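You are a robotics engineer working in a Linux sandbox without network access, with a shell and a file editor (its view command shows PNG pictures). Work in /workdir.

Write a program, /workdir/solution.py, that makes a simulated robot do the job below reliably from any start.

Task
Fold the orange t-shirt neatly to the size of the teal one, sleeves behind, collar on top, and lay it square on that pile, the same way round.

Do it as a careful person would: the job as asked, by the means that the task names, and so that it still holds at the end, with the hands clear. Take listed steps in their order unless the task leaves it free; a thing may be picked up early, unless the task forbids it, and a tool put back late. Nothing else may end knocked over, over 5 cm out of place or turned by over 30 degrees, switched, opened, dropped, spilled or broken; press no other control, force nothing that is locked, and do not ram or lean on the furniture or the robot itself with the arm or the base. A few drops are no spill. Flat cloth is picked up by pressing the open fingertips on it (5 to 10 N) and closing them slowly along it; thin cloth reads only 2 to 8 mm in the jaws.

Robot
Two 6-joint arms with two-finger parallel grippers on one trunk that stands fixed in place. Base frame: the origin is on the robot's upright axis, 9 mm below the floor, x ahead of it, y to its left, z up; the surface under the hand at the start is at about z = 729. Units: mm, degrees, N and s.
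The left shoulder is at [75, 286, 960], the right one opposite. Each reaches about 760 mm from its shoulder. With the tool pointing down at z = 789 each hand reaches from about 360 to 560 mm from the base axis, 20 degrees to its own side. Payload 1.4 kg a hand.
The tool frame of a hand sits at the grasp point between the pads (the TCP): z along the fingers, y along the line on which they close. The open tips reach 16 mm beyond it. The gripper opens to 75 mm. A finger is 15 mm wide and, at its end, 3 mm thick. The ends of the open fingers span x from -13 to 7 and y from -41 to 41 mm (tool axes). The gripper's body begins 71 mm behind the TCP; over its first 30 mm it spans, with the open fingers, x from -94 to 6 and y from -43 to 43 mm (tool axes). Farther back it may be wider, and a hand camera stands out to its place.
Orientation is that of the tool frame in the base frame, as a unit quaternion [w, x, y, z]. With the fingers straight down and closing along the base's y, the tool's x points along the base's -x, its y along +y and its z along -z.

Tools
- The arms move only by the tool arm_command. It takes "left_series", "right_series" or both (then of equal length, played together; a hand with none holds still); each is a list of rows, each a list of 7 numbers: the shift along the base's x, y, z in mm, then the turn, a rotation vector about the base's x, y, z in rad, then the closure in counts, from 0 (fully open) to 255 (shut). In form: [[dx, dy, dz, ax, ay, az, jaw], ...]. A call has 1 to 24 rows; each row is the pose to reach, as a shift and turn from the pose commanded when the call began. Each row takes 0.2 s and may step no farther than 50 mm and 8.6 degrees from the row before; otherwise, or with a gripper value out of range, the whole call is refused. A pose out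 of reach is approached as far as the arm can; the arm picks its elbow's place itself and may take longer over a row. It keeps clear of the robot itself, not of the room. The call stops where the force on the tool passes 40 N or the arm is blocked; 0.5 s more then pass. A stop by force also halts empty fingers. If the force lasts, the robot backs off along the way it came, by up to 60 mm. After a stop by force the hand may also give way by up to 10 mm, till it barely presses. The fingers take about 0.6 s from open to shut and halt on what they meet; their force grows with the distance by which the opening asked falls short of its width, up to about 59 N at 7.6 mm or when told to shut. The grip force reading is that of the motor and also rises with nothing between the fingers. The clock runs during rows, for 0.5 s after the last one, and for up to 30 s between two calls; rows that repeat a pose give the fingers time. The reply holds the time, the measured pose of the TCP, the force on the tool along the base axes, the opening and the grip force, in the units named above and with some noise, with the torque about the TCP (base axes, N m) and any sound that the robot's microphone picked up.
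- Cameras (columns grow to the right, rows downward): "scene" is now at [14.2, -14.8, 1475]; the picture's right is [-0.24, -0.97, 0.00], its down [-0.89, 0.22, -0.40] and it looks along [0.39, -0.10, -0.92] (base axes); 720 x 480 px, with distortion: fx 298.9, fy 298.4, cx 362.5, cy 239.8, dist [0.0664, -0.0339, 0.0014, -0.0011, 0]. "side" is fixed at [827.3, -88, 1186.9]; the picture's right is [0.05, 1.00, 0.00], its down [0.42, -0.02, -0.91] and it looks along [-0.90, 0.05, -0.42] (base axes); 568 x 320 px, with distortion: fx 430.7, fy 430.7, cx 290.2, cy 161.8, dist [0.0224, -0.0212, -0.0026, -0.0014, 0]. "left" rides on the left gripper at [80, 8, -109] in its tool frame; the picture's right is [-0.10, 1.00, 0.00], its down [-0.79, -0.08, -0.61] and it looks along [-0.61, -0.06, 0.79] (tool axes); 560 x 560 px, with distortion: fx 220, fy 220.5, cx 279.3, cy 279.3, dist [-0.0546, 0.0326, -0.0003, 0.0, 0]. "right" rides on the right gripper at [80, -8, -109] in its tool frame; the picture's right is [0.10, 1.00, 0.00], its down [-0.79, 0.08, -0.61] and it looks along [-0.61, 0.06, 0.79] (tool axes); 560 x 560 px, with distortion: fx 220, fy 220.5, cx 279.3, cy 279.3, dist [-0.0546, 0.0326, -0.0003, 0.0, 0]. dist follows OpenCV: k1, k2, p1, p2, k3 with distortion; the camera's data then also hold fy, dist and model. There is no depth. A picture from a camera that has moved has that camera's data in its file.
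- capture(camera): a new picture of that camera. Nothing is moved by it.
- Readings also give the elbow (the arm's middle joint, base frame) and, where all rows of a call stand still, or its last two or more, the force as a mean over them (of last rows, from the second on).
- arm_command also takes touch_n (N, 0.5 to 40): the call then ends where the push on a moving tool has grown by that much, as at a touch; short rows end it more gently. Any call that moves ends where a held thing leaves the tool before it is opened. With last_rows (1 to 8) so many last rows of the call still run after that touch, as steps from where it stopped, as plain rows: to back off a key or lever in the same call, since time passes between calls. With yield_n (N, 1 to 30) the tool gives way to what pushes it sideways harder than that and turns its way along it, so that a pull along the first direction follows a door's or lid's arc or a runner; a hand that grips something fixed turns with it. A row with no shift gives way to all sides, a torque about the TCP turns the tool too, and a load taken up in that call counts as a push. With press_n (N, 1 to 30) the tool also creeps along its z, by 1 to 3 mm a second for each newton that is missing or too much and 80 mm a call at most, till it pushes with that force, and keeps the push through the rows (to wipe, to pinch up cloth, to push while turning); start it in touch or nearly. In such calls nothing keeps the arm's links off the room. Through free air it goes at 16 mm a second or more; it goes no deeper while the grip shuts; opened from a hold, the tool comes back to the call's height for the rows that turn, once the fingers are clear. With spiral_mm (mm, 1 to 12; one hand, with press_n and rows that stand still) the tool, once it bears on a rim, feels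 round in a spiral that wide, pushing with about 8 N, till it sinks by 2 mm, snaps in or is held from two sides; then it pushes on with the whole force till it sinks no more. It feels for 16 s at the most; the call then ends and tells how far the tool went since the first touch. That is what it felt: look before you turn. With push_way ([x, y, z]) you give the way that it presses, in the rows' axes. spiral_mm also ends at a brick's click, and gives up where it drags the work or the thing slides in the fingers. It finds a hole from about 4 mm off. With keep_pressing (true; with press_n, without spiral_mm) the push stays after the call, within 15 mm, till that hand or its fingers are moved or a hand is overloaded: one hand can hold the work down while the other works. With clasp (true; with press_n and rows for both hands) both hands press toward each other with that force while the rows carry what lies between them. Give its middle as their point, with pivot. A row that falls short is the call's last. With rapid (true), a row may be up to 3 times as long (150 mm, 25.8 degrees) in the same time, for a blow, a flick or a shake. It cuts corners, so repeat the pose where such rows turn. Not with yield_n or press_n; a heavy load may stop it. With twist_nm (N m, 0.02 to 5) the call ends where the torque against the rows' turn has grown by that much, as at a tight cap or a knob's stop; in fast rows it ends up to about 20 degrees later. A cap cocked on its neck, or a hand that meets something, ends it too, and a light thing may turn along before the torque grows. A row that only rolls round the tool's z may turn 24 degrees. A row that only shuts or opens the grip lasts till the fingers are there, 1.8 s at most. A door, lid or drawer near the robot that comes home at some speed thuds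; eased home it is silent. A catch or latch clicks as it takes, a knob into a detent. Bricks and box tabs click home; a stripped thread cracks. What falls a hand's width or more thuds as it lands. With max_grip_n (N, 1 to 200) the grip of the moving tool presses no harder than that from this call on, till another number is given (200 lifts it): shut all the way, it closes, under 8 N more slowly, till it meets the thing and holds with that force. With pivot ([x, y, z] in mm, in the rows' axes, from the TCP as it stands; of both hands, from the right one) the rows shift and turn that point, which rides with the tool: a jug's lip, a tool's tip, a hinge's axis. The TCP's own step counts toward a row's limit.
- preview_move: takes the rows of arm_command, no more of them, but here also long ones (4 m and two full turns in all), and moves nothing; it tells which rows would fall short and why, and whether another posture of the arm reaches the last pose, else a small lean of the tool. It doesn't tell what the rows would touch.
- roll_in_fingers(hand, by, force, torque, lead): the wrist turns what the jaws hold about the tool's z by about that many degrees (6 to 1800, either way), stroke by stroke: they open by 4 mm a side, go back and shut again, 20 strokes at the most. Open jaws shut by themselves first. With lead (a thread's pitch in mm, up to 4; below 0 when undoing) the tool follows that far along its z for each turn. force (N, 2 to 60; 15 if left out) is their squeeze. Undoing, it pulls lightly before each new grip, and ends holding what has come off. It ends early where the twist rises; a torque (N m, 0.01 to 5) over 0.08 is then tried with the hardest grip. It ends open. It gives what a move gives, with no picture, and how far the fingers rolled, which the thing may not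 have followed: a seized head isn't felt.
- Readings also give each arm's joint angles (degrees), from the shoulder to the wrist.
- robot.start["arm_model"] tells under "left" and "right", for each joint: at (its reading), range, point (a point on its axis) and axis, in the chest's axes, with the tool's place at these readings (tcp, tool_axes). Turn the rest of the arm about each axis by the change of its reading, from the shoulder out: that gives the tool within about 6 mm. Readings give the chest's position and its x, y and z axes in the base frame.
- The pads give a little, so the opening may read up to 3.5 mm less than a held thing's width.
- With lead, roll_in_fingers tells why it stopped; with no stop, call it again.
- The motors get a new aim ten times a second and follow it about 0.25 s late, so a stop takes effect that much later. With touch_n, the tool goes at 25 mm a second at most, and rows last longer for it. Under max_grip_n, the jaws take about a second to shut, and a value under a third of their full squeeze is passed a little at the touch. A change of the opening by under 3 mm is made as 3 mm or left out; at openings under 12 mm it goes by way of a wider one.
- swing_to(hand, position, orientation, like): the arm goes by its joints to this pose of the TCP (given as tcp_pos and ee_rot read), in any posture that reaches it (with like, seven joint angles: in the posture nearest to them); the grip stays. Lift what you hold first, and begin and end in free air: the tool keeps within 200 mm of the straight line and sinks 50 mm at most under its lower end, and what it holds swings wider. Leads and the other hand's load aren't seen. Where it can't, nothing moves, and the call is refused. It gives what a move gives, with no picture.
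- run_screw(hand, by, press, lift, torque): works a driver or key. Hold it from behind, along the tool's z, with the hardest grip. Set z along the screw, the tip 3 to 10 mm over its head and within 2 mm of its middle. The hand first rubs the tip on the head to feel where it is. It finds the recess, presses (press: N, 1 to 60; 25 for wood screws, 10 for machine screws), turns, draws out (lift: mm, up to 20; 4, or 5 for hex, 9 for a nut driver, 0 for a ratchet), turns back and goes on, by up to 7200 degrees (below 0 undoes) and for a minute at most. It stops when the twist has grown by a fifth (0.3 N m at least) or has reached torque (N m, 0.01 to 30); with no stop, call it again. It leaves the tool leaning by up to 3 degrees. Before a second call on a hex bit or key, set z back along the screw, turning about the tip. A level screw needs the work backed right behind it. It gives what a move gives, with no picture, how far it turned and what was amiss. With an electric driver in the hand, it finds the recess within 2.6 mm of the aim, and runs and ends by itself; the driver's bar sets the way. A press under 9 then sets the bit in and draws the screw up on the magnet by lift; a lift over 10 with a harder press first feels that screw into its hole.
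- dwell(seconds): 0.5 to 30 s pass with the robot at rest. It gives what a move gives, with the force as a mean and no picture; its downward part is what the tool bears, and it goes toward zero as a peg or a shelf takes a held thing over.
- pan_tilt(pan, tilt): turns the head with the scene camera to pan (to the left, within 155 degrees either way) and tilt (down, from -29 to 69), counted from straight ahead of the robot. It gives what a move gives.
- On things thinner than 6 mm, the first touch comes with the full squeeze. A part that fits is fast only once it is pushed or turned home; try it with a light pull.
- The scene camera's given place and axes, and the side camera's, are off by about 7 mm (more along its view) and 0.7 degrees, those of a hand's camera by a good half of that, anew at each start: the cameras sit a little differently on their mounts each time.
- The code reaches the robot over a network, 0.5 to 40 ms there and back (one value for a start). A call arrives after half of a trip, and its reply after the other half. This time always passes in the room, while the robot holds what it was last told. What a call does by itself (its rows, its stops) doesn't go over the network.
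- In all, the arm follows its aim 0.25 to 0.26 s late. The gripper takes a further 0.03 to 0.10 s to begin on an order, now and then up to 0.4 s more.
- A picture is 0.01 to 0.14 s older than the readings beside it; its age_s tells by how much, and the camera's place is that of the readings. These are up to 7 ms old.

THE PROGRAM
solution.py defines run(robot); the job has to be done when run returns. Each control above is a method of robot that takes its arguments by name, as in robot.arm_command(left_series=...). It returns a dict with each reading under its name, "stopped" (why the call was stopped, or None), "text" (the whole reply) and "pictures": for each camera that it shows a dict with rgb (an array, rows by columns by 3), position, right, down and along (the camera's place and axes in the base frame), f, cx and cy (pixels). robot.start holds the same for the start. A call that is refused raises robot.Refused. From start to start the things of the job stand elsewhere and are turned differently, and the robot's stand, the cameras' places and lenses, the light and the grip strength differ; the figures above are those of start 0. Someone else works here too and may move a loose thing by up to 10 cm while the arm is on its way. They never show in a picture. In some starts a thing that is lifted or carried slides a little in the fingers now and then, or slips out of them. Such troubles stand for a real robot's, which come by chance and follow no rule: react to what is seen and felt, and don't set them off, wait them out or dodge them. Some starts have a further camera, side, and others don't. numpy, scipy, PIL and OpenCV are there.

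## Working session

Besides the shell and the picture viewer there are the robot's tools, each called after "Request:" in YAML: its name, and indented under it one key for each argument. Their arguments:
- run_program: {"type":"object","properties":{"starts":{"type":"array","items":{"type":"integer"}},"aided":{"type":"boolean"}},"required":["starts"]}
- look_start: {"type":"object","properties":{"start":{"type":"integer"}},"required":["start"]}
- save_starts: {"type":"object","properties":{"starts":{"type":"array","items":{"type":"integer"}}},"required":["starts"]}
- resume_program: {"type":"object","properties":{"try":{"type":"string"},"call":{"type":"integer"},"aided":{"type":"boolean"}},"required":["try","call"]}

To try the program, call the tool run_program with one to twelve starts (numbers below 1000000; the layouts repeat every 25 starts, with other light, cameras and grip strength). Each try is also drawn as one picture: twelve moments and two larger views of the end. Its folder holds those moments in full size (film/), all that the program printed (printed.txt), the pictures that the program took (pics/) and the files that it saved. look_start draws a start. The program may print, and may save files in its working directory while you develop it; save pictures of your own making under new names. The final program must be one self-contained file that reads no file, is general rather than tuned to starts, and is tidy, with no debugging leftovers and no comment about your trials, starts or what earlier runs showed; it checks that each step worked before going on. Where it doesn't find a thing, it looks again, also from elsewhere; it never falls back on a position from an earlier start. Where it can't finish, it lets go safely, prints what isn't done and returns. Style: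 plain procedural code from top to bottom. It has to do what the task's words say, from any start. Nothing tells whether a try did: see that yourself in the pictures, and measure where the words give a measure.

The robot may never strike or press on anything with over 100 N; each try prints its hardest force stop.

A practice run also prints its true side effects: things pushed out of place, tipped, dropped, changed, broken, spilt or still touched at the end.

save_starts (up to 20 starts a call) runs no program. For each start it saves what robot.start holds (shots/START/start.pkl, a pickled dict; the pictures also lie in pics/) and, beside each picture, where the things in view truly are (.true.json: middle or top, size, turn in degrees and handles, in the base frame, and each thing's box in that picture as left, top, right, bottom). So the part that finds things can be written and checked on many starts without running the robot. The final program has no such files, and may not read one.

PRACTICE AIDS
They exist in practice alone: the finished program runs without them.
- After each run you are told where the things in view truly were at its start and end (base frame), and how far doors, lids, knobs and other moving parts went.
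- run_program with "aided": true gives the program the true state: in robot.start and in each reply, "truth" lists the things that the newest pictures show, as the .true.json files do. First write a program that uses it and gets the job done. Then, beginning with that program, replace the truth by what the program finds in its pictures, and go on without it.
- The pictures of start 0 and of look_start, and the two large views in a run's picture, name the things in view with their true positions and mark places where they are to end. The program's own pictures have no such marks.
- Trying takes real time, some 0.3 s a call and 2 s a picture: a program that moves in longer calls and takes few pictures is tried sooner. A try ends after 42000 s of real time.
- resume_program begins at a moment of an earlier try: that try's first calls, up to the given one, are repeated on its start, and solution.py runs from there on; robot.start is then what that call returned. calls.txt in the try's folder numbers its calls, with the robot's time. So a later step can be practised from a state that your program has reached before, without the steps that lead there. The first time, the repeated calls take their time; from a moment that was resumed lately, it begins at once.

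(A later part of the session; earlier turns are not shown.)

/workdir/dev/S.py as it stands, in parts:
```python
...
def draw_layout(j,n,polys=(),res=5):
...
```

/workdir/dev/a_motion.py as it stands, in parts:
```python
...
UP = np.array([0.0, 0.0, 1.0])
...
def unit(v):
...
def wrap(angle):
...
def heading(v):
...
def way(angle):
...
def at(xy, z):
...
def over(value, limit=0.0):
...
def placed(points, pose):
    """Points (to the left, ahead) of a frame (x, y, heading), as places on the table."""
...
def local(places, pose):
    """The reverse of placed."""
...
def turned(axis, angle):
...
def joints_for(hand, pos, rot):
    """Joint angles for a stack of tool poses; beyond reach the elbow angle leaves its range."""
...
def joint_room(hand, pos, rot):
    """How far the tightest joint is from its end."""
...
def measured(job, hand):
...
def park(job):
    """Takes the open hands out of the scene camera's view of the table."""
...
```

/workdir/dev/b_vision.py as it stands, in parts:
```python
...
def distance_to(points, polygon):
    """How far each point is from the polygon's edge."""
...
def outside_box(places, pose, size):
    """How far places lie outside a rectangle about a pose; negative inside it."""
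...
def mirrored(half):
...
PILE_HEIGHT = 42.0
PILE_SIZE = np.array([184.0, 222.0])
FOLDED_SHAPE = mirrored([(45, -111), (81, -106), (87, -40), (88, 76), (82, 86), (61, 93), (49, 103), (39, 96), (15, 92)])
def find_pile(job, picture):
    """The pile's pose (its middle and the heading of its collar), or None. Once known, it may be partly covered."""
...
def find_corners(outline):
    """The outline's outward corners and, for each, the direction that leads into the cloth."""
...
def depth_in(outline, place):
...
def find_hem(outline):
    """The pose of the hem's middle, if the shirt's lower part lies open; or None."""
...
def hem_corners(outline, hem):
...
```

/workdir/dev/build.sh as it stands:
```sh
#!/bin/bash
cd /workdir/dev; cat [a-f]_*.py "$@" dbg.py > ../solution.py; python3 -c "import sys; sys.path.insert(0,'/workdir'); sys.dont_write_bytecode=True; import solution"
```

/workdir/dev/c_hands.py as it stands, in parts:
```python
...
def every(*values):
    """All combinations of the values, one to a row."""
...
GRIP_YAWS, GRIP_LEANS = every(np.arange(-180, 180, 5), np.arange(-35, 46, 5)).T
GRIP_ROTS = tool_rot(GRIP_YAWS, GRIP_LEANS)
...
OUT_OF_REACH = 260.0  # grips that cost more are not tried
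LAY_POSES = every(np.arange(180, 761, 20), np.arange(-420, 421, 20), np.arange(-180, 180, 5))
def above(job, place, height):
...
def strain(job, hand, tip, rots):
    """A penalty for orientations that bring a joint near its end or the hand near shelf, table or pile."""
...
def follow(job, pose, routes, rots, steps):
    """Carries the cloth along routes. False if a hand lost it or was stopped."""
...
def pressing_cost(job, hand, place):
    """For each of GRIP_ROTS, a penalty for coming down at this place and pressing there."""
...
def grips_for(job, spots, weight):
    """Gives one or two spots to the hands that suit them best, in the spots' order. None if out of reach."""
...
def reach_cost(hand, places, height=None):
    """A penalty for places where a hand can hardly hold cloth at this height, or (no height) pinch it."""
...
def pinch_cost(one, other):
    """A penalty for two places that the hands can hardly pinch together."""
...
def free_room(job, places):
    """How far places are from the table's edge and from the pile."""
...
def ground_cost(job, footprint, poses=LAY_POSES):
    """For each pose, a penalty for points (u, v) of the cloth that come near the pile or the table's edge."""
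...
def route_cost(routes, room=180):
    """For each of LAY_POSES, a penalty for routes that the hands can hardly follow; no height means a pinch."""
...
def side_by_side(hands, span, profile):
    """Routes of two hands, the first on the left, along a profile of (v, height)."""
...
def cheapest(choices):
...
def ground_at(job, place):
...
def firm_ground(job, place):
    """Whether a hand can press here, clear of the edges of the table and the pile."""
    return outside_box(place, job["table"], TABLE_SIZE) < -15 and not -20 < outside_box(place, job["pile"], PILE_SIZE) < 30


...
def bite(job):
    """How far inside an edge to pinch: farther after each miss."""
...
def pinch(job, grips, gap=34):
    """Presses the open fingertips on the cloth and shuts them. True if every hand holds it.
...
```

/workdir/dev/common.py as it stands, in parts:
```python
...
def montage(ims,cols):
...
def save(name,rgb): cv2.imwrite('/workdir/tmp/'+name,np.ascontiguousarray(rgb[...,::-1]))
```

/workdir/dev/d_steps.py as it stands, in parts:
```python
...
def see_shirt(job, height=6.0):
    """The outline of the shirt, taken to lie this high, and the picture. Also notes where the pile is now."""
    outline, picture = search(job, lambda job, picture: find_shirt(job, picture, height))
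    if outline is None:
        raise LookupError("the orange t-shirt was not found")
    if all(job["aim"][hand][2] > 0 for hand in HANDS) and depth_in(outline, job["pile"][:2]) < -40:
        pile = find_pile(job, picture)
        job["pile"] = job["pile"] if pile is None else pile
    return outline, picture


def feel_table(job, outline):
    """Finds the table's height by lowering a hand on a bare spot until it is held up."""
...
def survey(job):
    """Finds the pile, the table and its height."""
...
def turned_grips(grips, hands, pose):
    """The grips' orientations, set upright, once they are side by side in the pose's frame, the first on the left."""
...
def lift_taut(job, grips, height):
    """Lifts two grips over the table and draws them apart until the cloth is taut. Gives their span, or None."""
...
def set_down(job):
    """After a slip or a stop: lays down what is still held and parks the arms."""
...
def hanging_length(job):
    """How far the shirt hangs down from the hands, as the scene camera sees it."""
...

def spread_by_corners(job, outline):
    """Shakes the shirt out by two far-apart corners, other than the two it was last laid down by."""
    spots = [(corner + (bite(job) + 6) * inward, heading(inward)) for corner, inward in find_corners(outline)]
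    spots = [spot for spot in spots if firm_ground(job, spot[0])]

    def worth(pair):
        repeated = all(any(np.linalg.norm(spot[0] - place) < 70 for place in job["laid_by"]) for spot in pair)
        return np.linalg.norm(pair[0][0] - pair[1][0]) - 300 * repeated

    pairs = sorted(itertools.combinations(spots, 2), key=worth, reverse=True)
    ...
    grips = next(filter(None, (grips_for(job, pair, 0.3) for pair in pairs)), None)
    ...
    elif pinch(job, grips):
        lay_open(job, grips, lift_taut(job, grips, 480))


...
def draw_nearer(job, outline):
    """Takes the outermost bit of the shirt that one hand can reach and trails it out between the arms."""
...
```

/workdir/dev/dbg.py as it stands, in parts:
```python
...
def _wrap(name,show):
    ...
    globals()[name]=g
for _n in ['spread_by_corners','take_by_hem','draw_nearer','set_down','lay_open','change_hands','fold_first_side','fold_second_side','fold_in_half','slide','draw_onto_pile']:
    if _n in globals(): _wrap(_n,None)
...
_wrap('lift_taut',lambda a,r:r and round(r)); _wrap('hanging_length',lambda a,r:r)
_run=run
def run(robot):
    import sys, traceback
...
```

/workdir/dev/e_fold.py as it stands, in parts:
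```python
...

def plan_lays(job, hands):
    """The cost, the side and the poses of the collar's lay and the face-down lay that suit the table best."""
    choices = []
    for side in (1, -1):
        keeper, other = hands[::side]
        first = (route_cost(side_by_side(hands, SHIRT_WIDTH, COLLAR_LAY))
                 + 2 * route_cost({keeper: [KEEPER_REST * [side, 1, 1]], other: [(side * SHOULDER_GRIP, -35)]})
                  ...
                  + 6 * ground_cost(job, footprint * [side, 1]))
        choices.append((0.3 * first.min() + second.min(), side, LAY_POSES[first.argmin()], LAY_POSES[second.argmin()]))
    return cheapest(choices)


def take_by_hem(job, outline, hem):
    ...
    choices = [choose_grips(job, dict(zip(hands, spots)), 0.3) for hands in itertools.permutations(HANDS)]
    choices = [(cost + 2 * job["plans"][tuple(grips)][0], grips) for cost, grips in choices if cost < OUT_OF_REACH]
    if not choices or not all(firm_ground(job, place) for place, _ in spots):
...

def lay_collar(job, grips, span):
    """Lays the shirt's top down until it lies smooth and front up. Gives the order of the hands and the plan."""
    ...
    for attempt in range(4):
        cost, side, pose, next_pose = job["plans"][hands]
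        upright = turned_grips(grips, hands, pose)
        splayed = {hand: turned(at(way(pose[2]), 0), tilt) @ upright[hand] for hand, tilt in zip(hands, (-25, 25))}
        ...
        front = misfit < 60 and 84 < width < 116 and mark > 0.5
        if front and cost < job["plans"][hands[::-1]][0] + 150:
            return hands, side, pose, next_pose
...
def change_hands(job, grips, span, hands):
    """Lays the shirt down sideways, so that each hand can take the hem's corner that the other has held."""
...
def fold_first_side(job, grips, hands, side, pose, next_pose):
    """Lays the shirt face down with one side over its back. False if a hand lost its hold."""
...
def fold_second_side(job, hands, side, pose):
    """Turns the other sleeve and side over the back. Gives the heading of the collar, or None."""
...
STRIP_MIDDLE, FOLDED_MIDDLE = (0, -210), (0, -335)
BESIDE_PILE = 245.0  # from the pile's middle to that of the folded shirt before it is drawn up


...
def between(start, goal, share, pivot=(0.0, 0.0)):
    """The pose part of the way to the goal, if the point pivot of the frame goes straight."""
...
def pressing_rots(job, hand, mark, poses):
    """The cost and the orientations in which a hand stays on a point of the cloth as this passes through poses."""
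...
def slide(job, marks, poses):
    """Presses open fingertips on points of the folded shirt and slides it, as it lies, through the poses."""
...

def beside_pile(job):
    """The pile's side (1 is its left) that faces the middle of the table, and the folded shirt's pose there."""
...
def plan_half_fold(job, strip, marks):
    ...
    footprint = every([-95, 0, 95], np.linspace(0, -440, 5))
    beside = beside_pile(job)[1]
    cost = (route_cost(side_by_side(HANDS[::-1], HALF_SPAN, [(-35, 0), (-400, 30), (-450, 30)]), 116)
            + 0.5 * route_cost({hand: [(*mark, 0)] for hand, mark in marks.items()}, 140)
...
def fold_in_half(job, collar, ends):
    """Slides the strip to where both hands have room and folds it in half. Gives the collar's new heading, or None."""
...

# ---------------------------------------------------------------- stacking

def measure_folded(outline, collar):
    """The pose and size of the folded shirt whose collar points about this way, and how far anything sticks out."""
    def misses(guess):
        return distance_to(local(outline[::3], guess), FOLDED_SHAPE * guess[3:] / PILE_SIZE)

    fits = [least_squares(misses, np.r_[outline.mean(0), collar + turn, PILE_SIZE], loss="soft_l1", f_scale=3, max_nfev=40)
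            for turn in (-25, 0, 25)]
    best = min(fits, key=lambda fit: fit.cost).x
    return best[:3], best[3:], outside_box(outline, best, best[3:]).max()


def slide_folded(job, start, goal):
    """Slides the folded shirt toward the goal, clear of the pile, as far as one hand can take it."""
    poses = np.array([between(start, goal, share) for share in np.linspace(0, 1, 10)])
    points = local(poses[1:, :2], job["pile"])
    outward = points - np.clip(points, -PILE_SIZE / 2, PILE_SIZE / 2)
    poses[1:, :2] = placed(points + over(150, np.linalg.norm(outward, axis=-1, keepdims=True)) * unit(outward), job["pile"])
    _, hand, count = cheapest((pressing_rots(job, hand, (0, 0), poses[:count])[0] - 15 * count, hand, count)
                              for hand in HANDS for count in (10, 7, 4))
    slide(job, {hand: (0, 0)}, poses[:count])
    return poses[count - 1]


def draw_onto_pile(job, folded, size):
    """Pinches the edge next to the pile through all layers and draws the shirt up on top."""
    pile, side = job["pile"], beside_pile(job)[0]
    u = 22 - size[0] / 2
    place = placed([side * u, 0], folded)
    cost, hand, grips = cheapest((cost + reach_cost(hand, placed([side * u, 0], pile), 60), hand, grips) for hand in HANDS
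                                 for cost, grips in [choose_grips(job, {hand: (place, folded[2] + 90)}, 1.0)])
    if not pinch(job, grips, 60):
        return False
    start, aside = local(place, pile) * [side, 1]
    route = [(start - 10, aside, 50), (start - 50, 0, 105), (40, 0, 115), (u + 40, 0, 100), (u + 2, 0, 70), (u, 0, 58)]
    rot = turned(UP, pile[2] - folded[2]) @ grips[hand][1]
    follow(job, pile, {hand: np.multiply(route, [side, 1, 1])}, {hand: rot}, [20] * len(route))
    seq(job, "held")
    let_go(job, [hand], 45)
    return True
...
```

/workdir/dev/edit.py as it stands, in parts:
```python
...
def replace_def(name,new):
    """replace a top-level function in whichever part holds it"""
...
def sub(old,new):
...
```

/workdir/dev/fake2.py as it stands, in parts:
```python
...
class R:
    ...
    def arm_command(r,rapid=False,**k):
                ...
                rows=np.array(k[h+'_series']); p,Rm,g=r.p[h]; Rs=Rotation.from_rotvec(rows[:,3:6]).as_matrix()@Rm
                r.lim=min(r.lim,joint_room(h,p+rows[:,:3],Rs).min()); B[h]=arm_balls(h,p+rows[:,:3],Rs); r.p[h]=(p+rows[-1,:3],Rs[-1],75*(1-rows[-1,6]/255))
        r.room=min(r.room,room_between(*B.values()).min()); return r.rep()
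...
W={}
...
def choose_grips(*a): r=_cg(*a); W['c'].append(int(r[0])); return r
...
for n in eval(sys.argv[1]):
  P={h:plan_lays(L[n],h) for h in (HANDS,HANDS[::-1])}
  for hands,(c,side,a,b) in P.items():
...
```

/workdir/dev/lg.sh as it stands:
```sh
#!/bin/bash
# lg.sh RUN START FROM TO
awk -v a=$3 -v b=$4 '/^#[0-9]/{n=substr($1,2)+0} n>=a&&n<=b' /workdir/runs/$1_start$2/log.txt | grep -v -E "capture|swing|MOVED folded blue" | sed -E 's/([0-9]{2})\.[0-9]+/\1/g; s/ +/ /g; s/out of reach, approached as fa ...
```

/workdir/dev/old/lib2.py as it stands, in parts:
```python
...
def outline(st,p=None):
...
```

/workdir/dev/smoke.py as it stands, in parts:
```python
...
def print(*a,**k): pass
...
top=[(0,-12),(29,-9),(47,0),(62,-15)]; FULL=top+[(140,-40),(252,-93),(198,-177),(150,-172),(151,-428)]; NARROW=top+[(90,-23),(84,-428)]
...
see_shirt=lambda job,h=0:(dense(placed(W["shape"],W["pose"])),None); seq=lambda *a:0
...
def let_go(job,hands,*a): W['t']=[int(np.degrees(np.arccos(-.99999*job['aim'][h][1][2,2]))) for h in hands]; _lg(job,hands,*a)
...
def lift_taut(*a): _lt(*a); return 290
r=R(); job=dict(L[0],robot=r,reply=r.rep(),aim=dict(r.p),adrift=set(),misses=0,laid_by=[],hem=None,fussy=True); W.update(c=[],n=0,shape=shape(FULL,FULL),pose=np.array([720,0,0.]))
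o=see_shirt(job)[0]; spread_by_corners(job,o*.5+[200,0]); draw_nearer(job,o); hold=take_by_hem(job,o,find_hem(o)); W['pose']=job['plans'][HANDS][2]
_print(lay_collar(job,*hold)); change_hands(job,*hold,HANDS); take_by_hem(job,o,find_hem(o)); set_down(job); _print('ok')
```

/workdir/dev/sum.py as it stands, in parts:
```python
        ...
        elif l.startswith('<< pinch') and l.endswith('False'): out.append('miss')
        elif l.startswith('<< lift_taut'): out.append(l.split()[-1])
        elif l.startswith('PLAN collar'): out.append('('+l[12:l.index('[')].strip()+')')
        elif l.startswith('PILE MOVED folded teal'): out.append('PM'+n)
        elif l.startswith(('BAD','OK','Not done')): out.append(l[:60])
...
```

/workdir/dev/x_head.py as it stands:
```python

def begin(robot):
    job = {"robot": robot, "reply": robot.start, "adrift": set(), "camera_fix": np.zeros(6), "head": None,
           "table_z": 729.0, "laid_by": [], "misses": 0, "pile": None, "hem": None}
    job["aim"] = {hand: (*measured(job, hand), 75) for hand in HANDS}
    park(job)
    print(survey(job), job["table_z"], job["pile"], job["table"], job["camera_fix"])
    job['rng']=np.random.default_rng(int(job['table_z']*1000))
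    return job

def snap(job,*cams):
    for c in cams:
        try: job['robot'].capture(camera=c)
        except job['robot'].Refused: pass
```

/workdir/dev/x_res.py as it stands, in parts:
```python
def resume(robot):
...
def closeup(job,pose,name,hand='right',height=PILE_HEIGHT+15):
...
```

```bash
cd /workdir/dev && python3 - <<'E'
from edit import *
sub('''BESIDE_PILE = 245.0  # from the pile's middle to that of the folded shirt before it is drawn up
''','')
replace_def('beside_pile','')
sub('''    beside = beside_pile(job)[1]
    cost = (route_cost(side''','''    beside = plan_draw(job)[0]
    cost = (route_cost(side''')
s=open('e_fold.py').read(); k=s.index('# ---------------------------------------------------------------- stacking')
open('e_fold.py','w').write(s[:k].rstrip()+'\n')
open('f_run.py','w').write('''

# ---------------------------------------------------------------- stacking
# The folded shirt keeps its shape when it is drawn by one side, near the fold, along the line from its middle.

BESIDE_PILE = 228.0
# Where along its side it is pinched, how far ahead of the pile it starts, how much higher it is lifted, and a penalty.
DRAWS = [(-58, 165, 1.0, 0), (-40, 125, 1.05, 20), (-25, 95, 1.15, 40), (0, 40, 1.35, 90), (25, -20, 1.5, 150)]
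DRAW_ROUTE = [(0.02, 0), (0.1, 48), (0.4, 73), (0.65, 63), (0.85, 36), (1, 10), (1, 0)]  # share of the way, rise
ON_PILE = PILE_HEIGHT + 10
FOLDED_MARK = (0, -25)  # where the folded shirt is pressed to slide it


def measure_folded(outline, collar):
    """The pose and size of the folded shirt whose collar points about this way, and how far anything sticks out."""
    def misses(guess):
        return distance_to(local(outline[::3], guess), FOLDED_SHAPE * guess[3:] / PILE_SIZE)

    fits = [least_squares(misses, np.r_[outline.mean(0), collar + turn, PILE_SIZE], loss="soft_l1", f_scale=3, max_nfev=40)
            for turn in (-25, 0, 25)]
    best = min(fits, key=lambda fit: fit.cost).x
    return best[:3], best[3:], outside_box(outline, best, best[3:]).max()


def pose_miss(pose, goal):
    return np.r_[local(pose[:2], goal), wrap(pose[2] - goal[2])]


def slide_folded(job, start, goal):
    """Slides the folded shirt toward the goal, round the pile if not on it, as far as one hand can. Gives its heading."""
    poses = np.array([between(start, goal, share) for share in np.linspace(0, 1, 10)])
    if not ground_at(job, start[:2]):
        points = local(poses[1:, :2], job["pile"])
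        outward = points - np.clip(points, -PILE_SIZE / 2, PILE_SIZE / 2)
        points += over(130, np.linalg.norm(outward, axis=-1, keepdims=True)) * unit(outward)
        poses[1:, :2] = placed(points, job["pile"])
    _, hand, count = cheapest((pressing_rots(job, hand, FOLDED_MARK, poses[:count])[0] - 15 * count, hand, count)
                              for hand in HANDS for count in (10, 7, 4))
    slide(job, {hand: FOLDED_MARK}, poses[:count])
    return poses[count - 1, 2]


def draw_grip(job, hand, point, folded):
    """The cost and the orientation of a pinch at this point of the folded shirt's side, the outer finger lower."""
    side, end = -np.sign(point[0]), placed(point, job["pile"])
    cost = (pressing_cost(job, hand, placed(point, folded)) + abs(wrap(2 * (GRIP_YAWS - folded[2] + side * 15))) / 2
            + np.minimum(strain(job, hand, above(job, end, ON_PILE), GRIP_ROTS), 150 + reach_cost(hand, end, ON_PILE)))
    return cost.min(), turned(at(way(folded[2] - side * 15), 0), side * 10) @ GRIP_ROTS[cost.argmin()]


def plan_draw(job):
    """The pose from which the folded shirt is best drawn onto the pile; the hand, the side, the pinch's v and the lift."""
    pile, choices = job["pile"], []
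    side = 1 if local(job["table"][:2], pile)[0] > 0 else -1
    for (v, ahead, lift, penalty), hand in itertools.product(DRAWS, HANDS):
        start = np.r_[placed([side * BESIDE_PILE, ahead], pile), pile[2]]
        cost = draw_grip(job, hand, (side * (18 - PILE_SIZE[0] / 2), v), start)[0]
        choices.append((cost + penalty, start, (hand, side, v, lift)))
    return cheapest(choices)[1:]


def draw_onto_pile(job, folded, size, hand, side, v, lift):
    """Pinches the side next to the pile through all layers and draws the shirt up on top. False if the pinch missed."""
    pile, point = job["pile"], np.array([side * (18 - size[0] / 2), v])
    place, rot = placed(point, folded), draw_grip(job, hand, point, folded)[1]
    if not pinch(job, {hand: (place, rot)}, 56):
        return False
    start = local(place, pile)
    route = [(*(start + share * (point - start)), ON_PILE + lift * rise) for share, rise in DRAW_ROUTE]
    follow(job, pile, {hand: route}, {hand: turned(UP, pile[2] - folded[2]) @ rot}, [20] * len(route))
    let_go(job, [hand], 50)
    return True


def lay_on_pile(job, collar):
    """Brings the folded shirt beside the pile and from there on top of it. False if it isn't neat enough for that."""
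    for attempt in range(8):
        folded, size, jut = measure_folded(see_shirt(job, 12)[0], collar)
        start, draw = plan_draw(job)
        print("PLAN packet %.0f %.0f %.0f" % (*size, jut), folded, pose_miss(folded, start), draw)
        if np.any(abs(size - PILE_SIZE) > 32) or jut > 20:
            break
        if np.any(abs(pose_miss(folded, start)) > [25, 25, 5]) and attempt < 5:
            collar = slide_folded(job, folded, start)
        elif draw_onto_pile(job, folded, size, *draw):
            return True
    return False


def square_up(job):
    """Slides the shirt square on the pile. True if it then lies there neatly."""
    for attempt in range(4):
        folded, size, jut = measure_folded(see_shirt(job, ON_PILE)[0], job["pile"][2])
        miss = abs(pose_miss(folded, job["pile"]))
        print("PLAN top %.0f %.0f %.0f" % (*size, jut), job["pile"], pose_miss(folded, job["pile"]))
        if np.all(miss < [7, 7, 3.5]) or miss[:2].max() > 60 or attempt == 3:
            break
        slide_folded(job, folded, job["pile"])
    return np.all(miss[:2] + abs(size - PILE_SIZE) / 2 < 22) and np.all(abs(size - PILE_SIZE) < 24) and miss[2] < 7 and jut < 15
''')
E
cat > x_t.py <<'E'

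def run(robot):
    job=resume(robot); job['adrift']=set(); pile=job['pile']
    lay_on_pile(job,pile[2]); pile=job['pile']
    def m():
        folded,size,jut=measure_folded(see_shirt(job,52)[0],pile[2]); print("PLAN top %.0f %.0f %.0f" % (*size, jut), pile, pose_miss(folded, pile)); return folded
    slide_folded(job,m(),np.r_[placed([25,15],pile),pile[2]+20])
    print('OK',square_up(job)); closeup(job,pile,'T')
E
cat x_job.py; ./build.sh x_head.py x_job.py x_res.py x_t.py && python3 smoke.py && time ./f2.sh "[1,8,13,16,19,21]"; ./lg.sh 037 8 125 150 | tail -12
```

```text
SAVED={'table_z': 709.2879715040643, 'pile': [457.73, -170.94, -3.74], 'table': [595.13, 188.35, -4.0], 'camera_fix': [-0.3, 0.3, -6.08, 0.64, 0.81, -0.24]}
(('left', 'right'), 1, array([560., -40.,   0.]), array([280.,  60., -10.]))
ok
 1 a | S1 c[4] r24 j-29 t[28,0] | S2 c[8] r76 j4 t[21,0] | H c[45] r19 j5 t[53,41] [553 -29 355]| T1 c[] r369 j7 t[36] 
 1 t | S1 c[23] r41 j4 t[24,0] | S2 c[35] r75 j6 t[20,25] | H c[45] r19 j4 t[47,59] [573  29   5]| T1 c[] r346 j4 t[36] 
 8 a | S1 c[4] r24 j-27 t[0,28] | S2 c[8] r76 j7 t[0,21] | H c[42] r20 j4 t[53,36] [553 -50   5]| T1 c[] r391 j4 t[29] 
 8 t | S1 c[23] r35 j5 t[0,0] | S2 c[31] r129 j6 t[0,25] | H c[42] r21 j4 t[53,36] [553 -50   5]| T1 c[] r391 j4 t[29] 
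13 a | S1 c[4] r24 j-27 t[0,28] | S2 c[8] r76 j7 t[0,21] | H c[45] r19 j5 t[53,47] [555 -39   0]| T1 c[] r356 j4 t[42] 
13 t | S1 c[23] r35 j4 t[0,24] | S2 c[28] r64 j5 t[20,20] | H c[45] r20 j5 t[59,41] [553 -69 355]| T1 c[] r356 j4 t[42] 
16 a | S1 c[4] r30 j-23 t[21,21] | S2 c[13] r100 j6 t[14,28] | H c[78] r17 j4 t[30,56] [530 212 330]| T1 c[] r341 j-4 t[63] 
16 t | S1 c[17] r57 j4 t[0,0] | S2 c[30] r64 j4 t[20,15] | H c[78] r17 j4 t[30,56] [530 212 330]| T1 c[] r341 j-4 t[63] 
19 a | S1 c[7] r18 j-27 t[14,14] | S2 c[14] r86 j4 t[7,21] | H c[68] r20 j4 t[36,36] [496  63 315]| T1 c[] r384 j4 t[59] 
19 t | S1 c[23] r44 j4 t[0,7] | S2 c[47] r49 j4 t[27,25] | H c[68] r20 j4 t[36,36] [496  63 315]| T1 c[] r384 j4 t[59] 
21 a | S1 c[5] r17 j-25 t[28,7] | S2 c[8] r60 j4 t[21,7] | H c[37] r17 j5 t[50,53] [590 132 330]| T1 c[] r375 j7 t[31] 
21 t | S1 c[10] r49 j4 t[0,13] | S2 c[33] r64 j5 t[20,15] | H c[37] r21 j4 t[63,56] [610 112 330]| T1 c[] r375 j6 t[31] 
#125 t233 n4 | r [ 187 -430 869] F[-1 0 1] w75
CLOSE T [ 154 -404 -29] 57
#127 t235 n4 | l [188 539 997] F[0 3 1] w20 | r [ 187 -537 996] F[ 0 1 -1] w75
real	1m20.112s
user	2m30.269s
sys	0m6.521s
```

Request:
resume_program:
  try: "037_start21"
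  call: 121
  aided: true

```text
start 21: the program ran to its end; ended at 282 s after 23 calls; force stops 0; side effects: none; picture: runs/044_start21/film.png
truly, at the start (base frame, mm): orange t-shirt middle [434.0, 268.0, 740.0], its own corners (two of the hem, then the upper outer ends) [[398.0, 275.0, 712.0], [433.0, 244.0, 712.0], [451.0, 179.0, 711.0], [453.0, 362.0, 711.0]], the middle of its top edge [499.0, 268.0, 712.0], 21% lying open; folded teal t-shirt middle [458.0, -170.0, 741.0], turned -94.0 degrees; folded blue t-shirt middle [457.0, -169.0, 720.0], turned -96.0 degrees
truly, at the end (base frame, mm): orange t-shirt middle [434.0, -172.0, 764.0], its own corners (two of the hem, then the upper outer ends) [[550.0, -118.0, 771.0], [551.0, -186.0, 760.0], [420.0, -135.0, 769.0], [371.0, -187.0, 765.0]], the middle of its top edge [526.0, -182.0, 765.0], 29% lying open
```

```bash
cd /workdir/dev && sed 's/r.lim=min(r.lim,joint_room(h,p+rows\[:,:3\],Rs).min());/jr=joint_room(h,p+rows[:,:3],Rs); jr.min()<-2 and _print("\\n",h,jr.round(),(p+rows[:,:3])[jr.argmin()],joints_for(h,p+rows[:,:3],Rs)[jr.argmin()],joint_room(h,p,Rm));/' fake2.py > /tmp/fk.py && python3 /tmp/fk.py "[1]" | head; ./lg.sh 037 8 112 124 330| tail -12
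```

```text
>> draw_onto_pile
#114 t215 n7 | r [ 255 -250 869] F[ 1 -1 1] w60
#115 t216 n3 | r [ 257 -249 759] F[0 0 3] w60
#116 t218 n5 | r [ 257 -247 740] F[ 1 -1 10] w60
#117 t224 n1 | r [ 257 -242 740] F[1 1 9] w8.7
<< pinch r [ 254. -249.] yaw-30 lean-10 True
#118 t227 n20 | r [ 193 -367 837] F[0 3 0] w8.4 !! right hand : row 13 (row 13: the arm would meet the robot's body; short by 17 mm and 10 degrees)
SEQ held
#120 t228 n1 | r [ 188 -370 842] F[0 1 2] w45
#121 t230 n5 | r [ 278 -376 911] F[0 0 0] w45
#122 t231 n5 | l [188 539 997] F[3 3 2] w20 | r [ 173 -542 998] F[ 0 0 -2] w45
STEP end [ 154 -404 -29] [ 15 -78] [207 98]Traceback (most recent call last):
  File "/tmp/fk.py", line 2, in <module>
    exec(open('S.py').read())
    ~~~~^^^^^^^^^^^^^^^^^^^^^
  File "<string>", line 2, in <module>
ModuleNotFoundError: No module named 'common'
```

```bash
cd /workdir/dev && PYTHONPATH=. python3 /tmp/fk.py "[1]" | head -5; ./lg.sh 044 21 0 40; python3 pl.py 044 packet,top,T 6 "" 230
```

```text
None 709 [ 457 -170 -3.74] [595 188 -4. ] [-0.3 0.3 -6.08 0.64 0.81 -0.24]
PLAN packet 201 232 2 [474 80 -6.77] [ 24 -163 -3.04] ('right', 1, -58, 1.0)
>> slide
#2 t234 n10 | l [450 80 859] F[-10 4 -2] w74
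#3 t240 n24 | l [597 48 737] F[0 0 4] w74
#4 t242 n11 | l [605 48 851] F[ 1 -1 -1] w74
#5 t245 n10 | l [192 540 997] F[3 2 2] w74 | r [ 187 -538 996] F[0 0 0] w31
PLAN packet 200 234 1 [634 49 -0.27] [ 3.34 -2.57 3.38] ('right', 1, -58, 1.0)
>> draw_onto_pile
#7 t248 n11 | r [565 -28 859] F[-3 0 0] w56
#8 t249 n3 | r [571 -26 754] F[-1 -1 2] w56
#9 t251 n5 | r [569 -27 739] F[ 2 2 13] w55
#10 t256 n1 | r [578 -24 738] F[-2 0 10] w6.3
<< pinch r [576. -32.] yaw-10 lean26 True
PILE MOVED folded teal t-shirt [458, -170, 741] [452, -178, 741] -94 -92
#11 t262 n24 | r [ 391 -243 784] F[3 2 1] w6.3
#12 t263 n1 | r [ 392 -243 782] F[-1 2 3] w6.3
#13 t264 n1 | r [ 389 -247 778] F[0 0 2] w50
#14 t265 n4 | r [ 367 -250 886] F[ 0 0 -2] w50
#15 t267 n7 | l [192 540 997] F[3 3 2] w74 | r [ 187 -538 995] F[-1 5 -4] w50
PLAN top 210 239 4 [ 457 -171 -3.64] [-2.96 -2.04 1.08]
>> slide
#17 t270 n8 | r [ 426 -175 860] F[-3 0 1] w74
#18 t275 n21 | r [ 448 -158 887] F[ 2 0 -2] w74
#19 t277 n9 | l [192 540 997] F[2 2 1] w74 | r [ 187 -538 996] F[1 0 0] w74
PLAN top 207 237 3 [ 457 -171 -3.64] [-0.6 -0.96 2.39]
OK True
#21 t279 n8 | r [ 419 -170 893] F[-1 0 0] w74
CLOSE T [ 457 -171 -3.64] 57
#23 t281 n8 | l [192 540 997] F[1 3 1] w74 | r [ 188 -537 994] F[ 2 -2 3] w74Traceback (most recent call last):
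  File "/tmp/fk.py", line 2, in <module>
    exec(open('S.py').read())
    ~~~~^^^^^^^^^^^^^^^^^^^^^
  File "<string>", line 2, in <module>
  File "/workdir/dev/common.py", line 1, in <module>
    import cv2, numpy as np, json, pickle
ModuleNotFoundError: No module named 'cv2'
```

View /workdir/tmp/m.png

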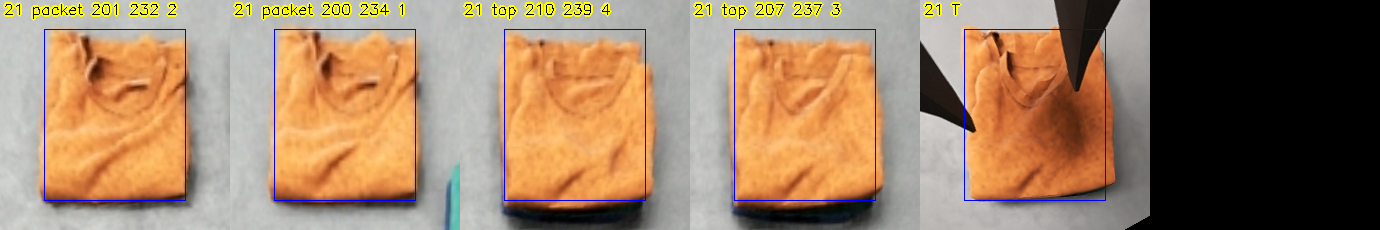

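```bash
cd /workdir/dev
python3 - <<'E'
from edit import *
replace_def('spread_by_corners','''
def corner_grips(job, outline):
    """Grips on two far-apart corners, other than the two that the shirt was last laid down by; or None."""
    spots = [(corner + (bite(job) + 6) * inward, heading(inward)) for corner, inward in find_corners(outline)]
    spots = [spot for spot in spots if firm_ground(job, spot[0])]

    def worth(pair):
        repeated = all(any(np.linalg.norm(spot[0] - place) < 70 for place in job["laid_by"]) for spot in pair)
        return np.linalg.norm(pair[0][0] - pair[1][0]) - 300 * repeated

    pairs = sorted(itertools.combinations(spots, 2), key=worth, reverse=True)
    pairs = [pair for pair in pairs if worth(pair) > max(150, 0.75 * worth(pairs[0]))]
    return next(filter(None, (grips_for(job, pair, 0.3) for pair in pairs)), None)


def hem_grips(job, outline):
    """Grips on both corners of the hem, the left corner's first; None if they don't show or are out of reach."""
    hem, job["hem"] = find_hem(outline) if job["hem"] is None else job["hem"], None
    if hem is None:
        return None
    inwards = hem[2] + np.array([-45, 45])
    spots = list(zip(hem_corners(outline, hem) + (bite(job) + 8) * way(inwards), inwards))
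    choices = [choose_grips(job, dict(zip(hands, spots)), 0.3) for hands in itertools.permutations(HANDS)]
    choices = [(cost + 2 * job["plans"][tuple(grips)][0], grips) for cost, grips in choices if cost < OUT_OF_REACH]
    return cheapest(choices)[1] if choices and all(firm_ground(job, place) for place, _ in spots) else None
''')
replace_def('lay_open','''
def plan_open_lay(job, span, drop):
    """The pose and the routes by which a shirt that hangs down this far is laid flat, its lower corners within reach."""
    choices = []
    for run, end_span in itertools.product((drop - 60, drop + 10), {span, min(span, 330)}):
        footprint = np.r_[every([-160, -55, 55, 160], np.linspace(0, run, 4)), every([-end_span / 2, end_span / 2], [0, 90])]
        ends = [placed([u, min(run + 30, drop)], LAY_POSES) for u in (150, -150)]
        lying = (4 * ground_cost(job, footprint) + pinch_cost(*ends) + sum(2 * over(70, free_room(job, end)) for end in ends)
                 + 2 * (drop - run) + 0.6 * (span - end_span))
        for hands in itertools.permutations(HANDS):
            high = side_by_side(hands, span, [(run, drop + 45), (run - 10, drop)])
            low = side_by_side(hands, end_span, [(60, 55), (30, 18), (0, 12)])
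            routes = {hand: high[hand] + low[hand] for hand in hands}
            cost = lying + route_cost(routes)
            choices.append((cost.min(), LAY_POSES[cost.argmin()], routes))
    return cheapest(choices)[1:]


def lay_open(job, grips, span):
    """Lays the shirt, which hangs between the hands, flat behind them and lets go."""
    pose, routes = plan_open_lay(job, span, hanging_length(job))
    if follow(job, pose, routes, turned_grips(grips, routes, pose), [60, 20, 50, 30, 20]):
        job["laid_by"] = [placed(route[-1], pose) for route in routes.values()]
        let_go(job, HANDS)
    else:
        set_down(job)
''')
replace_def('take_by_hem','')
open('d_steps.py','a').write('''

def take_by_hem(job):
    """Lifts the shirt by its hem and gives the grips and their span; or spreads it out further and gives None."""
    outline, _ = see_shirt(job)
    print("STEP")
    by_hem = hem_grips(job, outline)
    grips = by_hem or corner_grips(job, outline)
    if not grips:
        draw_nearer(job, outline)
    elif pinch(job, grips):
        span = lift_taut(job, grips, 500 if by_hem else 480)
        if span is None:
            set_down(job)
        elif 255 < span < 330 and (by_hem or hanging_length(job) > 400):
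            return grips, span
        else:
            lay_open(job, grips, span)
    return None
''')
sub('''PILE_SIZE) < 30
''','''PILE_SIZE) < 24
''')
sub('''    if all(job["aim"][hand][2] > 0 for hand in HANDS) and depth_in(outline, job["pile"][:2]) < -40:
        pile = find_pile(job, picture)
        job["pile"] = job["pile"] if pile is None else pile
''','''    if all(job["aim"][hand][2] > 0 for hand in HANDS) and depth_in(outline, job["pile"][:2]) < -40:
        pile = find_pile(job, picture)
        if pile is not None:
            if np.linalg.norm(pile - job["pile"]) > 10:
                job["plans"].clear()
            job["pile"] = pile
''')
sub('''2 * job["plans"][tuple(grips)][0]''','''2 * plan_lays(job, tuple(grips))[0]''')
sub('''job["plans"][hands]
''','''plan_lays(job, hands)
''')
sub('job["plans"][hands[::-1]][0]','plan_lays(job, hands[::-1])[0]')
sub('''suit the table best."""
    choices = []
''','''suit the table best."""
    if hands in job["plans"]:
        return job["plans"][hands]
    choices = []
''')
sub('''LAY_POSES[second.argmin()]))
    return cheapest(choices)
''','''LAY_POSES[second.argmin()]))
    return job["plans"].setdefault(hands, cheapest(choices))
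''')
sub('PILE_SIZE = np.array([184.0, 222.0])','PILE_SIZE = np.array([187.0, 227.0])')
replace_def('measure_folded','''
def measure_folded(outline, collar):
    """The pose and size of the folded shirt whose collar points about this way, and how far anything sticks out."""
    shape = (FOLDED_SHAPE - FOLDED_SHAPE.min(0)) / np.ptp(FOLDED_SHAPE, axis=0) - 0.5

    def misses(guess):
        return distance_to(local(outline[::3], guess), shape * guess[3:])

    fits = [least_squares(misses, np.r_[outline.mean(0), collar + turn, PILE_SIZE], loss="soft_l1", f_scale=3, max_nfev=40)
            for turn in (-25, 0, 25)]
    best = min(fits, key=lambda fit: fit.cost).x
    return best[:3], best[3:], outside_box(outline, best, best[3:]).max()
''')
replace_def('square_up','''
def lies_neatly(job):
    """Whether the shirt lies square on the pile, the size of the others, with nothing sticking out."""
    folded, size, jut = measure_folded(see_shirt(job, ON_PILE)[0], job["pile"][2])
    miss, excess = abs(pose_miss(folded, job["pile"])), abs(size - PILE_SIZE)
    print("PLAN top %.0f %.0f %.0f" % (*size, jut), job["pile"], pose_miss(folded, job["pile"]))
    return max(*(miss[:2] + excess / 2), *excess) < 25 and miss[2] < 8 and jut < 15


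def take_off_pile(job):
    """Puts the shirt, which lies badly on the pile, back on the table."""
    for _ in range(4):
        outline, _ = see_shirt(job, ON_PILE)
        if depth_in(outline, job["pile"][:2]) > -60:
            draw_nearer(job, outline)


# ---------------------------------------------------------------- the job

PATIENCE = 420.0  # seconds after which no new attempt is begun


def fold_and_stack(job):
    """One attempt, from the shirt as it lies. Gives what is still not done, or None."""
    hold = take_by_hem(job)
    plan = hold and lay_collar(job, *hold)
    if not plan or not fold_first_side(job, hold[0], *plan):
        return "the t-shirt is not folded"
    hands, side, _, pose = plan
    collar = fold_second_side(job, hands, side, pose)
    if collar is None:
        return "the t-shirt's sides are not folded"
    collar = fold_in_half(job, collar, hands[::-side])
    if collar is None:
        return "the t-shirt is not folded in half"
    if not lay_on_pile(job, collar):
        return "the t-shirt is not on the pile"
    if lies_neatly(job):
        return None
    if job["reply"]["clock"] < PATIENCE:
        take_off_pile(job)
    return "the t-shirt does not lie neatly on the pile"


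def run(robot):
    job = {"robot": robot, "reply": robot.start, "adrift": set(), "camera_fix": np.zeros(6), "head": None,
           "table_z": 729.0, "pile": None, "hem": None, "laid_by": [], "plans": {}, "misses": 0}
    job["aim"] = {hand: (*measured(job, hand), 75) for hand in HANDS}
    try:
        park(job)
        survey(job)
        undone = fold_and_stack(job)
        while undone and job["reply"]["clock"] < PATIENCE:
            undone = fold_and_stack(job)
    except (LookupError, robot.Refused) as trouble:
        undone = f"the t-shirt is not on the pile ({trouble})"
        if any(job["aim"][hand][2] == 0 for hand in HANDS):
            set_down(job)
    print(f"Not done: {undone}." if undone else "The t-shirt lies folded on the pile.")
''')
s=open('dbg.py').read()
s=s.replace("'spread_by_corners','take_by_hem',","'take_off_pile',")
s=s.replace("_run=run\n","""_wrap('hem_grips',lambda a,r:bool(r)); _wrap('corner_grips',lambda a,r:bool(r)); _wrap('fold_and_stack',lambda a,r:r)
_wrap('survey',lambda a,r:'\\nSURVEY %s %s %s %s'%tuple(a[0][k] for k in('table_z','pile','table','camera_fix')))
_wrap('lay_collar',lambda a,r:r)
_wrap('lies_neatly',lambda a,r:(closeup(a[0],a[0]['pile'],'T','left' if a[0]['pile'][1]>0 else 'right'),r)[1])
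_run=run
""")
open('dbg.py','w').write(s)
s=open('sum.py').read()
s=s.replace("        elif l.startswith('<< lift_taut')","""        elif l=='<< hem_grips True': out.append('HEM')
        elif l=='<< corner_grips True': out.append('sp')
        elif l.startswith('<< lies_neatly'): out.append('NEAT' if 'True' in l else 'UNNEAT')
        elif l.startswith('<< fold_and_stack') and not l.endswith(('is not folded','None')): out.append('BAD:'+l.split()[-1])
        elif l.startswith('<< lift_taut')""").replace("l.startswith('PILE MOVED folded teal'): out.append('PM'+n)","l.startswith('PILE MOVED folded teal'): v=[int(x) for x in re.findall(r'-?\\d+',l)]; out.append('PM%s:%.0f'%(n,((v[0]-v[3])**2+(v[1]-v[4])**2)**.5))")
open('sum.py','w').write(s)
for f in ['x_head.py','x_res.py']:
    s=open(f).read(); open(f,'w').write(s.replace('"misses": 0','"misses": 0, "plans": {}'))
s=open('fake2.py').read(); open('fake2.py','w').write(s.replace("plan_lays(L[n],h)","plan_lays(dict(L[n],plans={}),h)").replace("r.lim=min(r.lim,joint_room(h,p+rows[:,:3],Rs).min());","jr=joint_room(h,p+rows[:,:3],Rs); r.lim=min(r.lim,jr.min()); jr.min()<-8 and _print('\\n',h,jr.round(),joints_for(h,p+rows[:,:3],Rs)[jr.argmin()],joint_room(h,p,Rm));"))
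s=open('smoke.py').read(); s=s[:s.index('o=see_shirt')].replace('fussy=True','plans={}')+'''o=see_shirt(job)[0]; g=corner_grips(job,o*.5+[200,0]); pinch(job,g); lay_open(job,g,lift_taut(job,g,480)); draw_nearer(job,o); hold=take_by_hem(job); W['pose']=job['plans'][HANDS][2]
_print(lay_collar(job,*hold)); change_hands(job,*hold,HANDS); take_by_hem(job); set_down(job); take_off_pile(job); lies_neatly(job); _print('ok')
'''
open('smoke.py','w').write(s)
E
cat > t2.py <<'E'
from S import *
import time
L=pickle.load(open('layouts.pkl','rb')); ims=[]
for span,drop in ((440,350),(520,320)):
  for n in (0,1,2,6,9,10,12,17,19,20):
    j=L[n]; t=time.time(); p,r=plan_open_lay(j,span,drop); a=list(r.values())[0]; e=a[-1][0]; l=min(a[0][1]+30,drop)
    ims.append(draw_layout(j,'%d %s %.0f %.1fs'%(n,list(r)[0][0],a[0][1],time.time()-t),[(placed(mirrored([(e,0),(e-30,80),(150,80),(150,l)]),p),(255,120,0))],res=6))
save('m.png',montage(ims,5))
E
python3 t2.py & python3 smoke.py; python3 fake2.py "[1]"; wait
```

```text
(('left', 'right'), 1, array([560., -40.,   0.]), array([280.,  60., -10.]))
ok
 1 t | S1 c[23] r41 j4 t[24, 0] | S2 c[35] r75 j6 t[20, 25] | H c[45] r21 j4 t[53, 53] [575  20   0]| T1 c[] r352 j7 t[36] 
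 1 a 
 left [-29.] [-10.4  74.6  -0.8  68.8 -15.5  19.3] -28.766216178013178
| S1 c[4] r24 j-29 t[28, 0] | S2 c[8] r76 j4 t[21, 0] | H c[45] r19 j5 t[53, 41] [553 -29 355]| T1 c[] r367 j7 t[36] 
```

View /workdir/tmp/m.png

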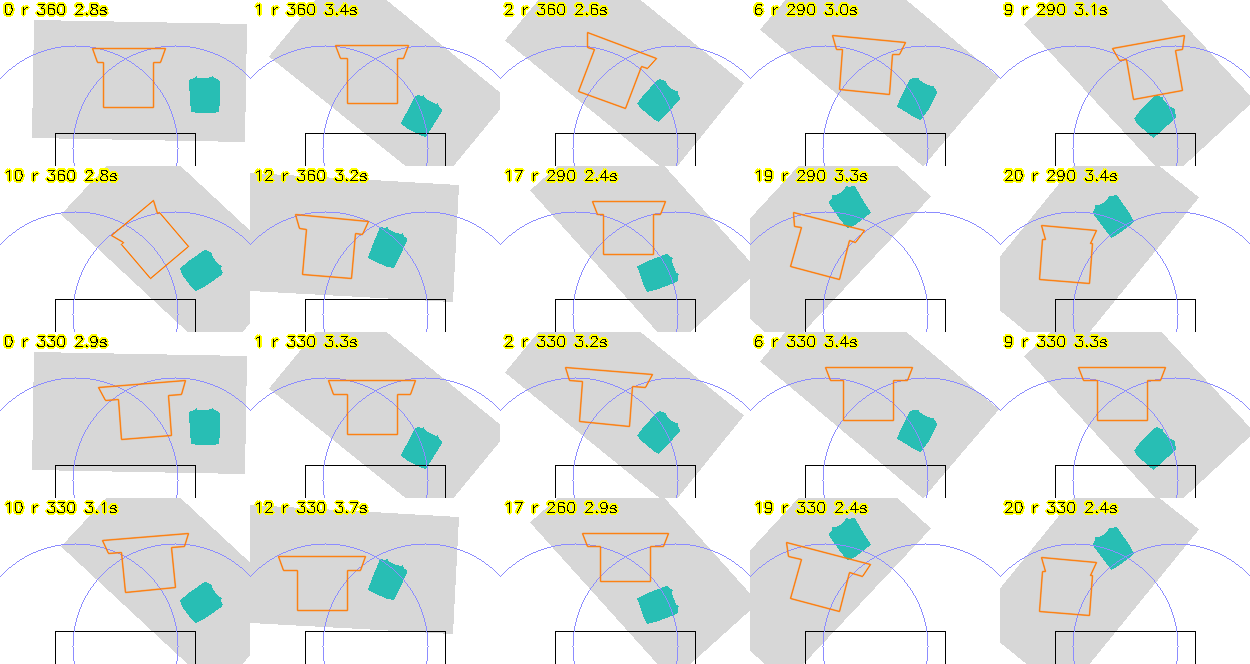

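```bash
cd /workdir/dev && python3 - <<'E'
from edit import *
sub('''        footprint = np.r_[every([-160, -55, 55, 160], np.linspace(0, run, 4)), every([-end_span / 2, end_span / 2], [0, 90])]
        ends = [placed([u, min(run + 30, drop)], LAY_POSES) for u in (150, -150)]
        lying = (4 * ground''','''        length = min(run + 30, drop)
        footprint = np.r_[every([-160, -80, 0, 80, 160], np.linspace(-10, length, 4)), every([-0.5, 0.5], [0, 1]) * [end_span, 90]]
        ends = [placed([u, length], LAY_POSES) for u in (150, -150)]
        lying = (5 * ground''')
sub('worth(pair) > max(150, 0.75 * worth(pairs[0]))','worth(pair) > np.clip(0.75 * worth(pairs[0]), 150, 250)')
sub('PATIENCE = 420.0','PATIENCE = 300.0')
E
python3 smoke.py && ./build.sh x_res.py && grep -n 'seq(\|V\[' ../solution.py; python3 -m pyflakes ../solution.py 2>&1 | head
```

```text
(('left', 'right'), 1, array([560., -40.,   0.]), array([280.,  60., -10.]))
ok
1396:def seq(job,*n,cams=('scene',)):
python3.13: No module named pyflakes
```

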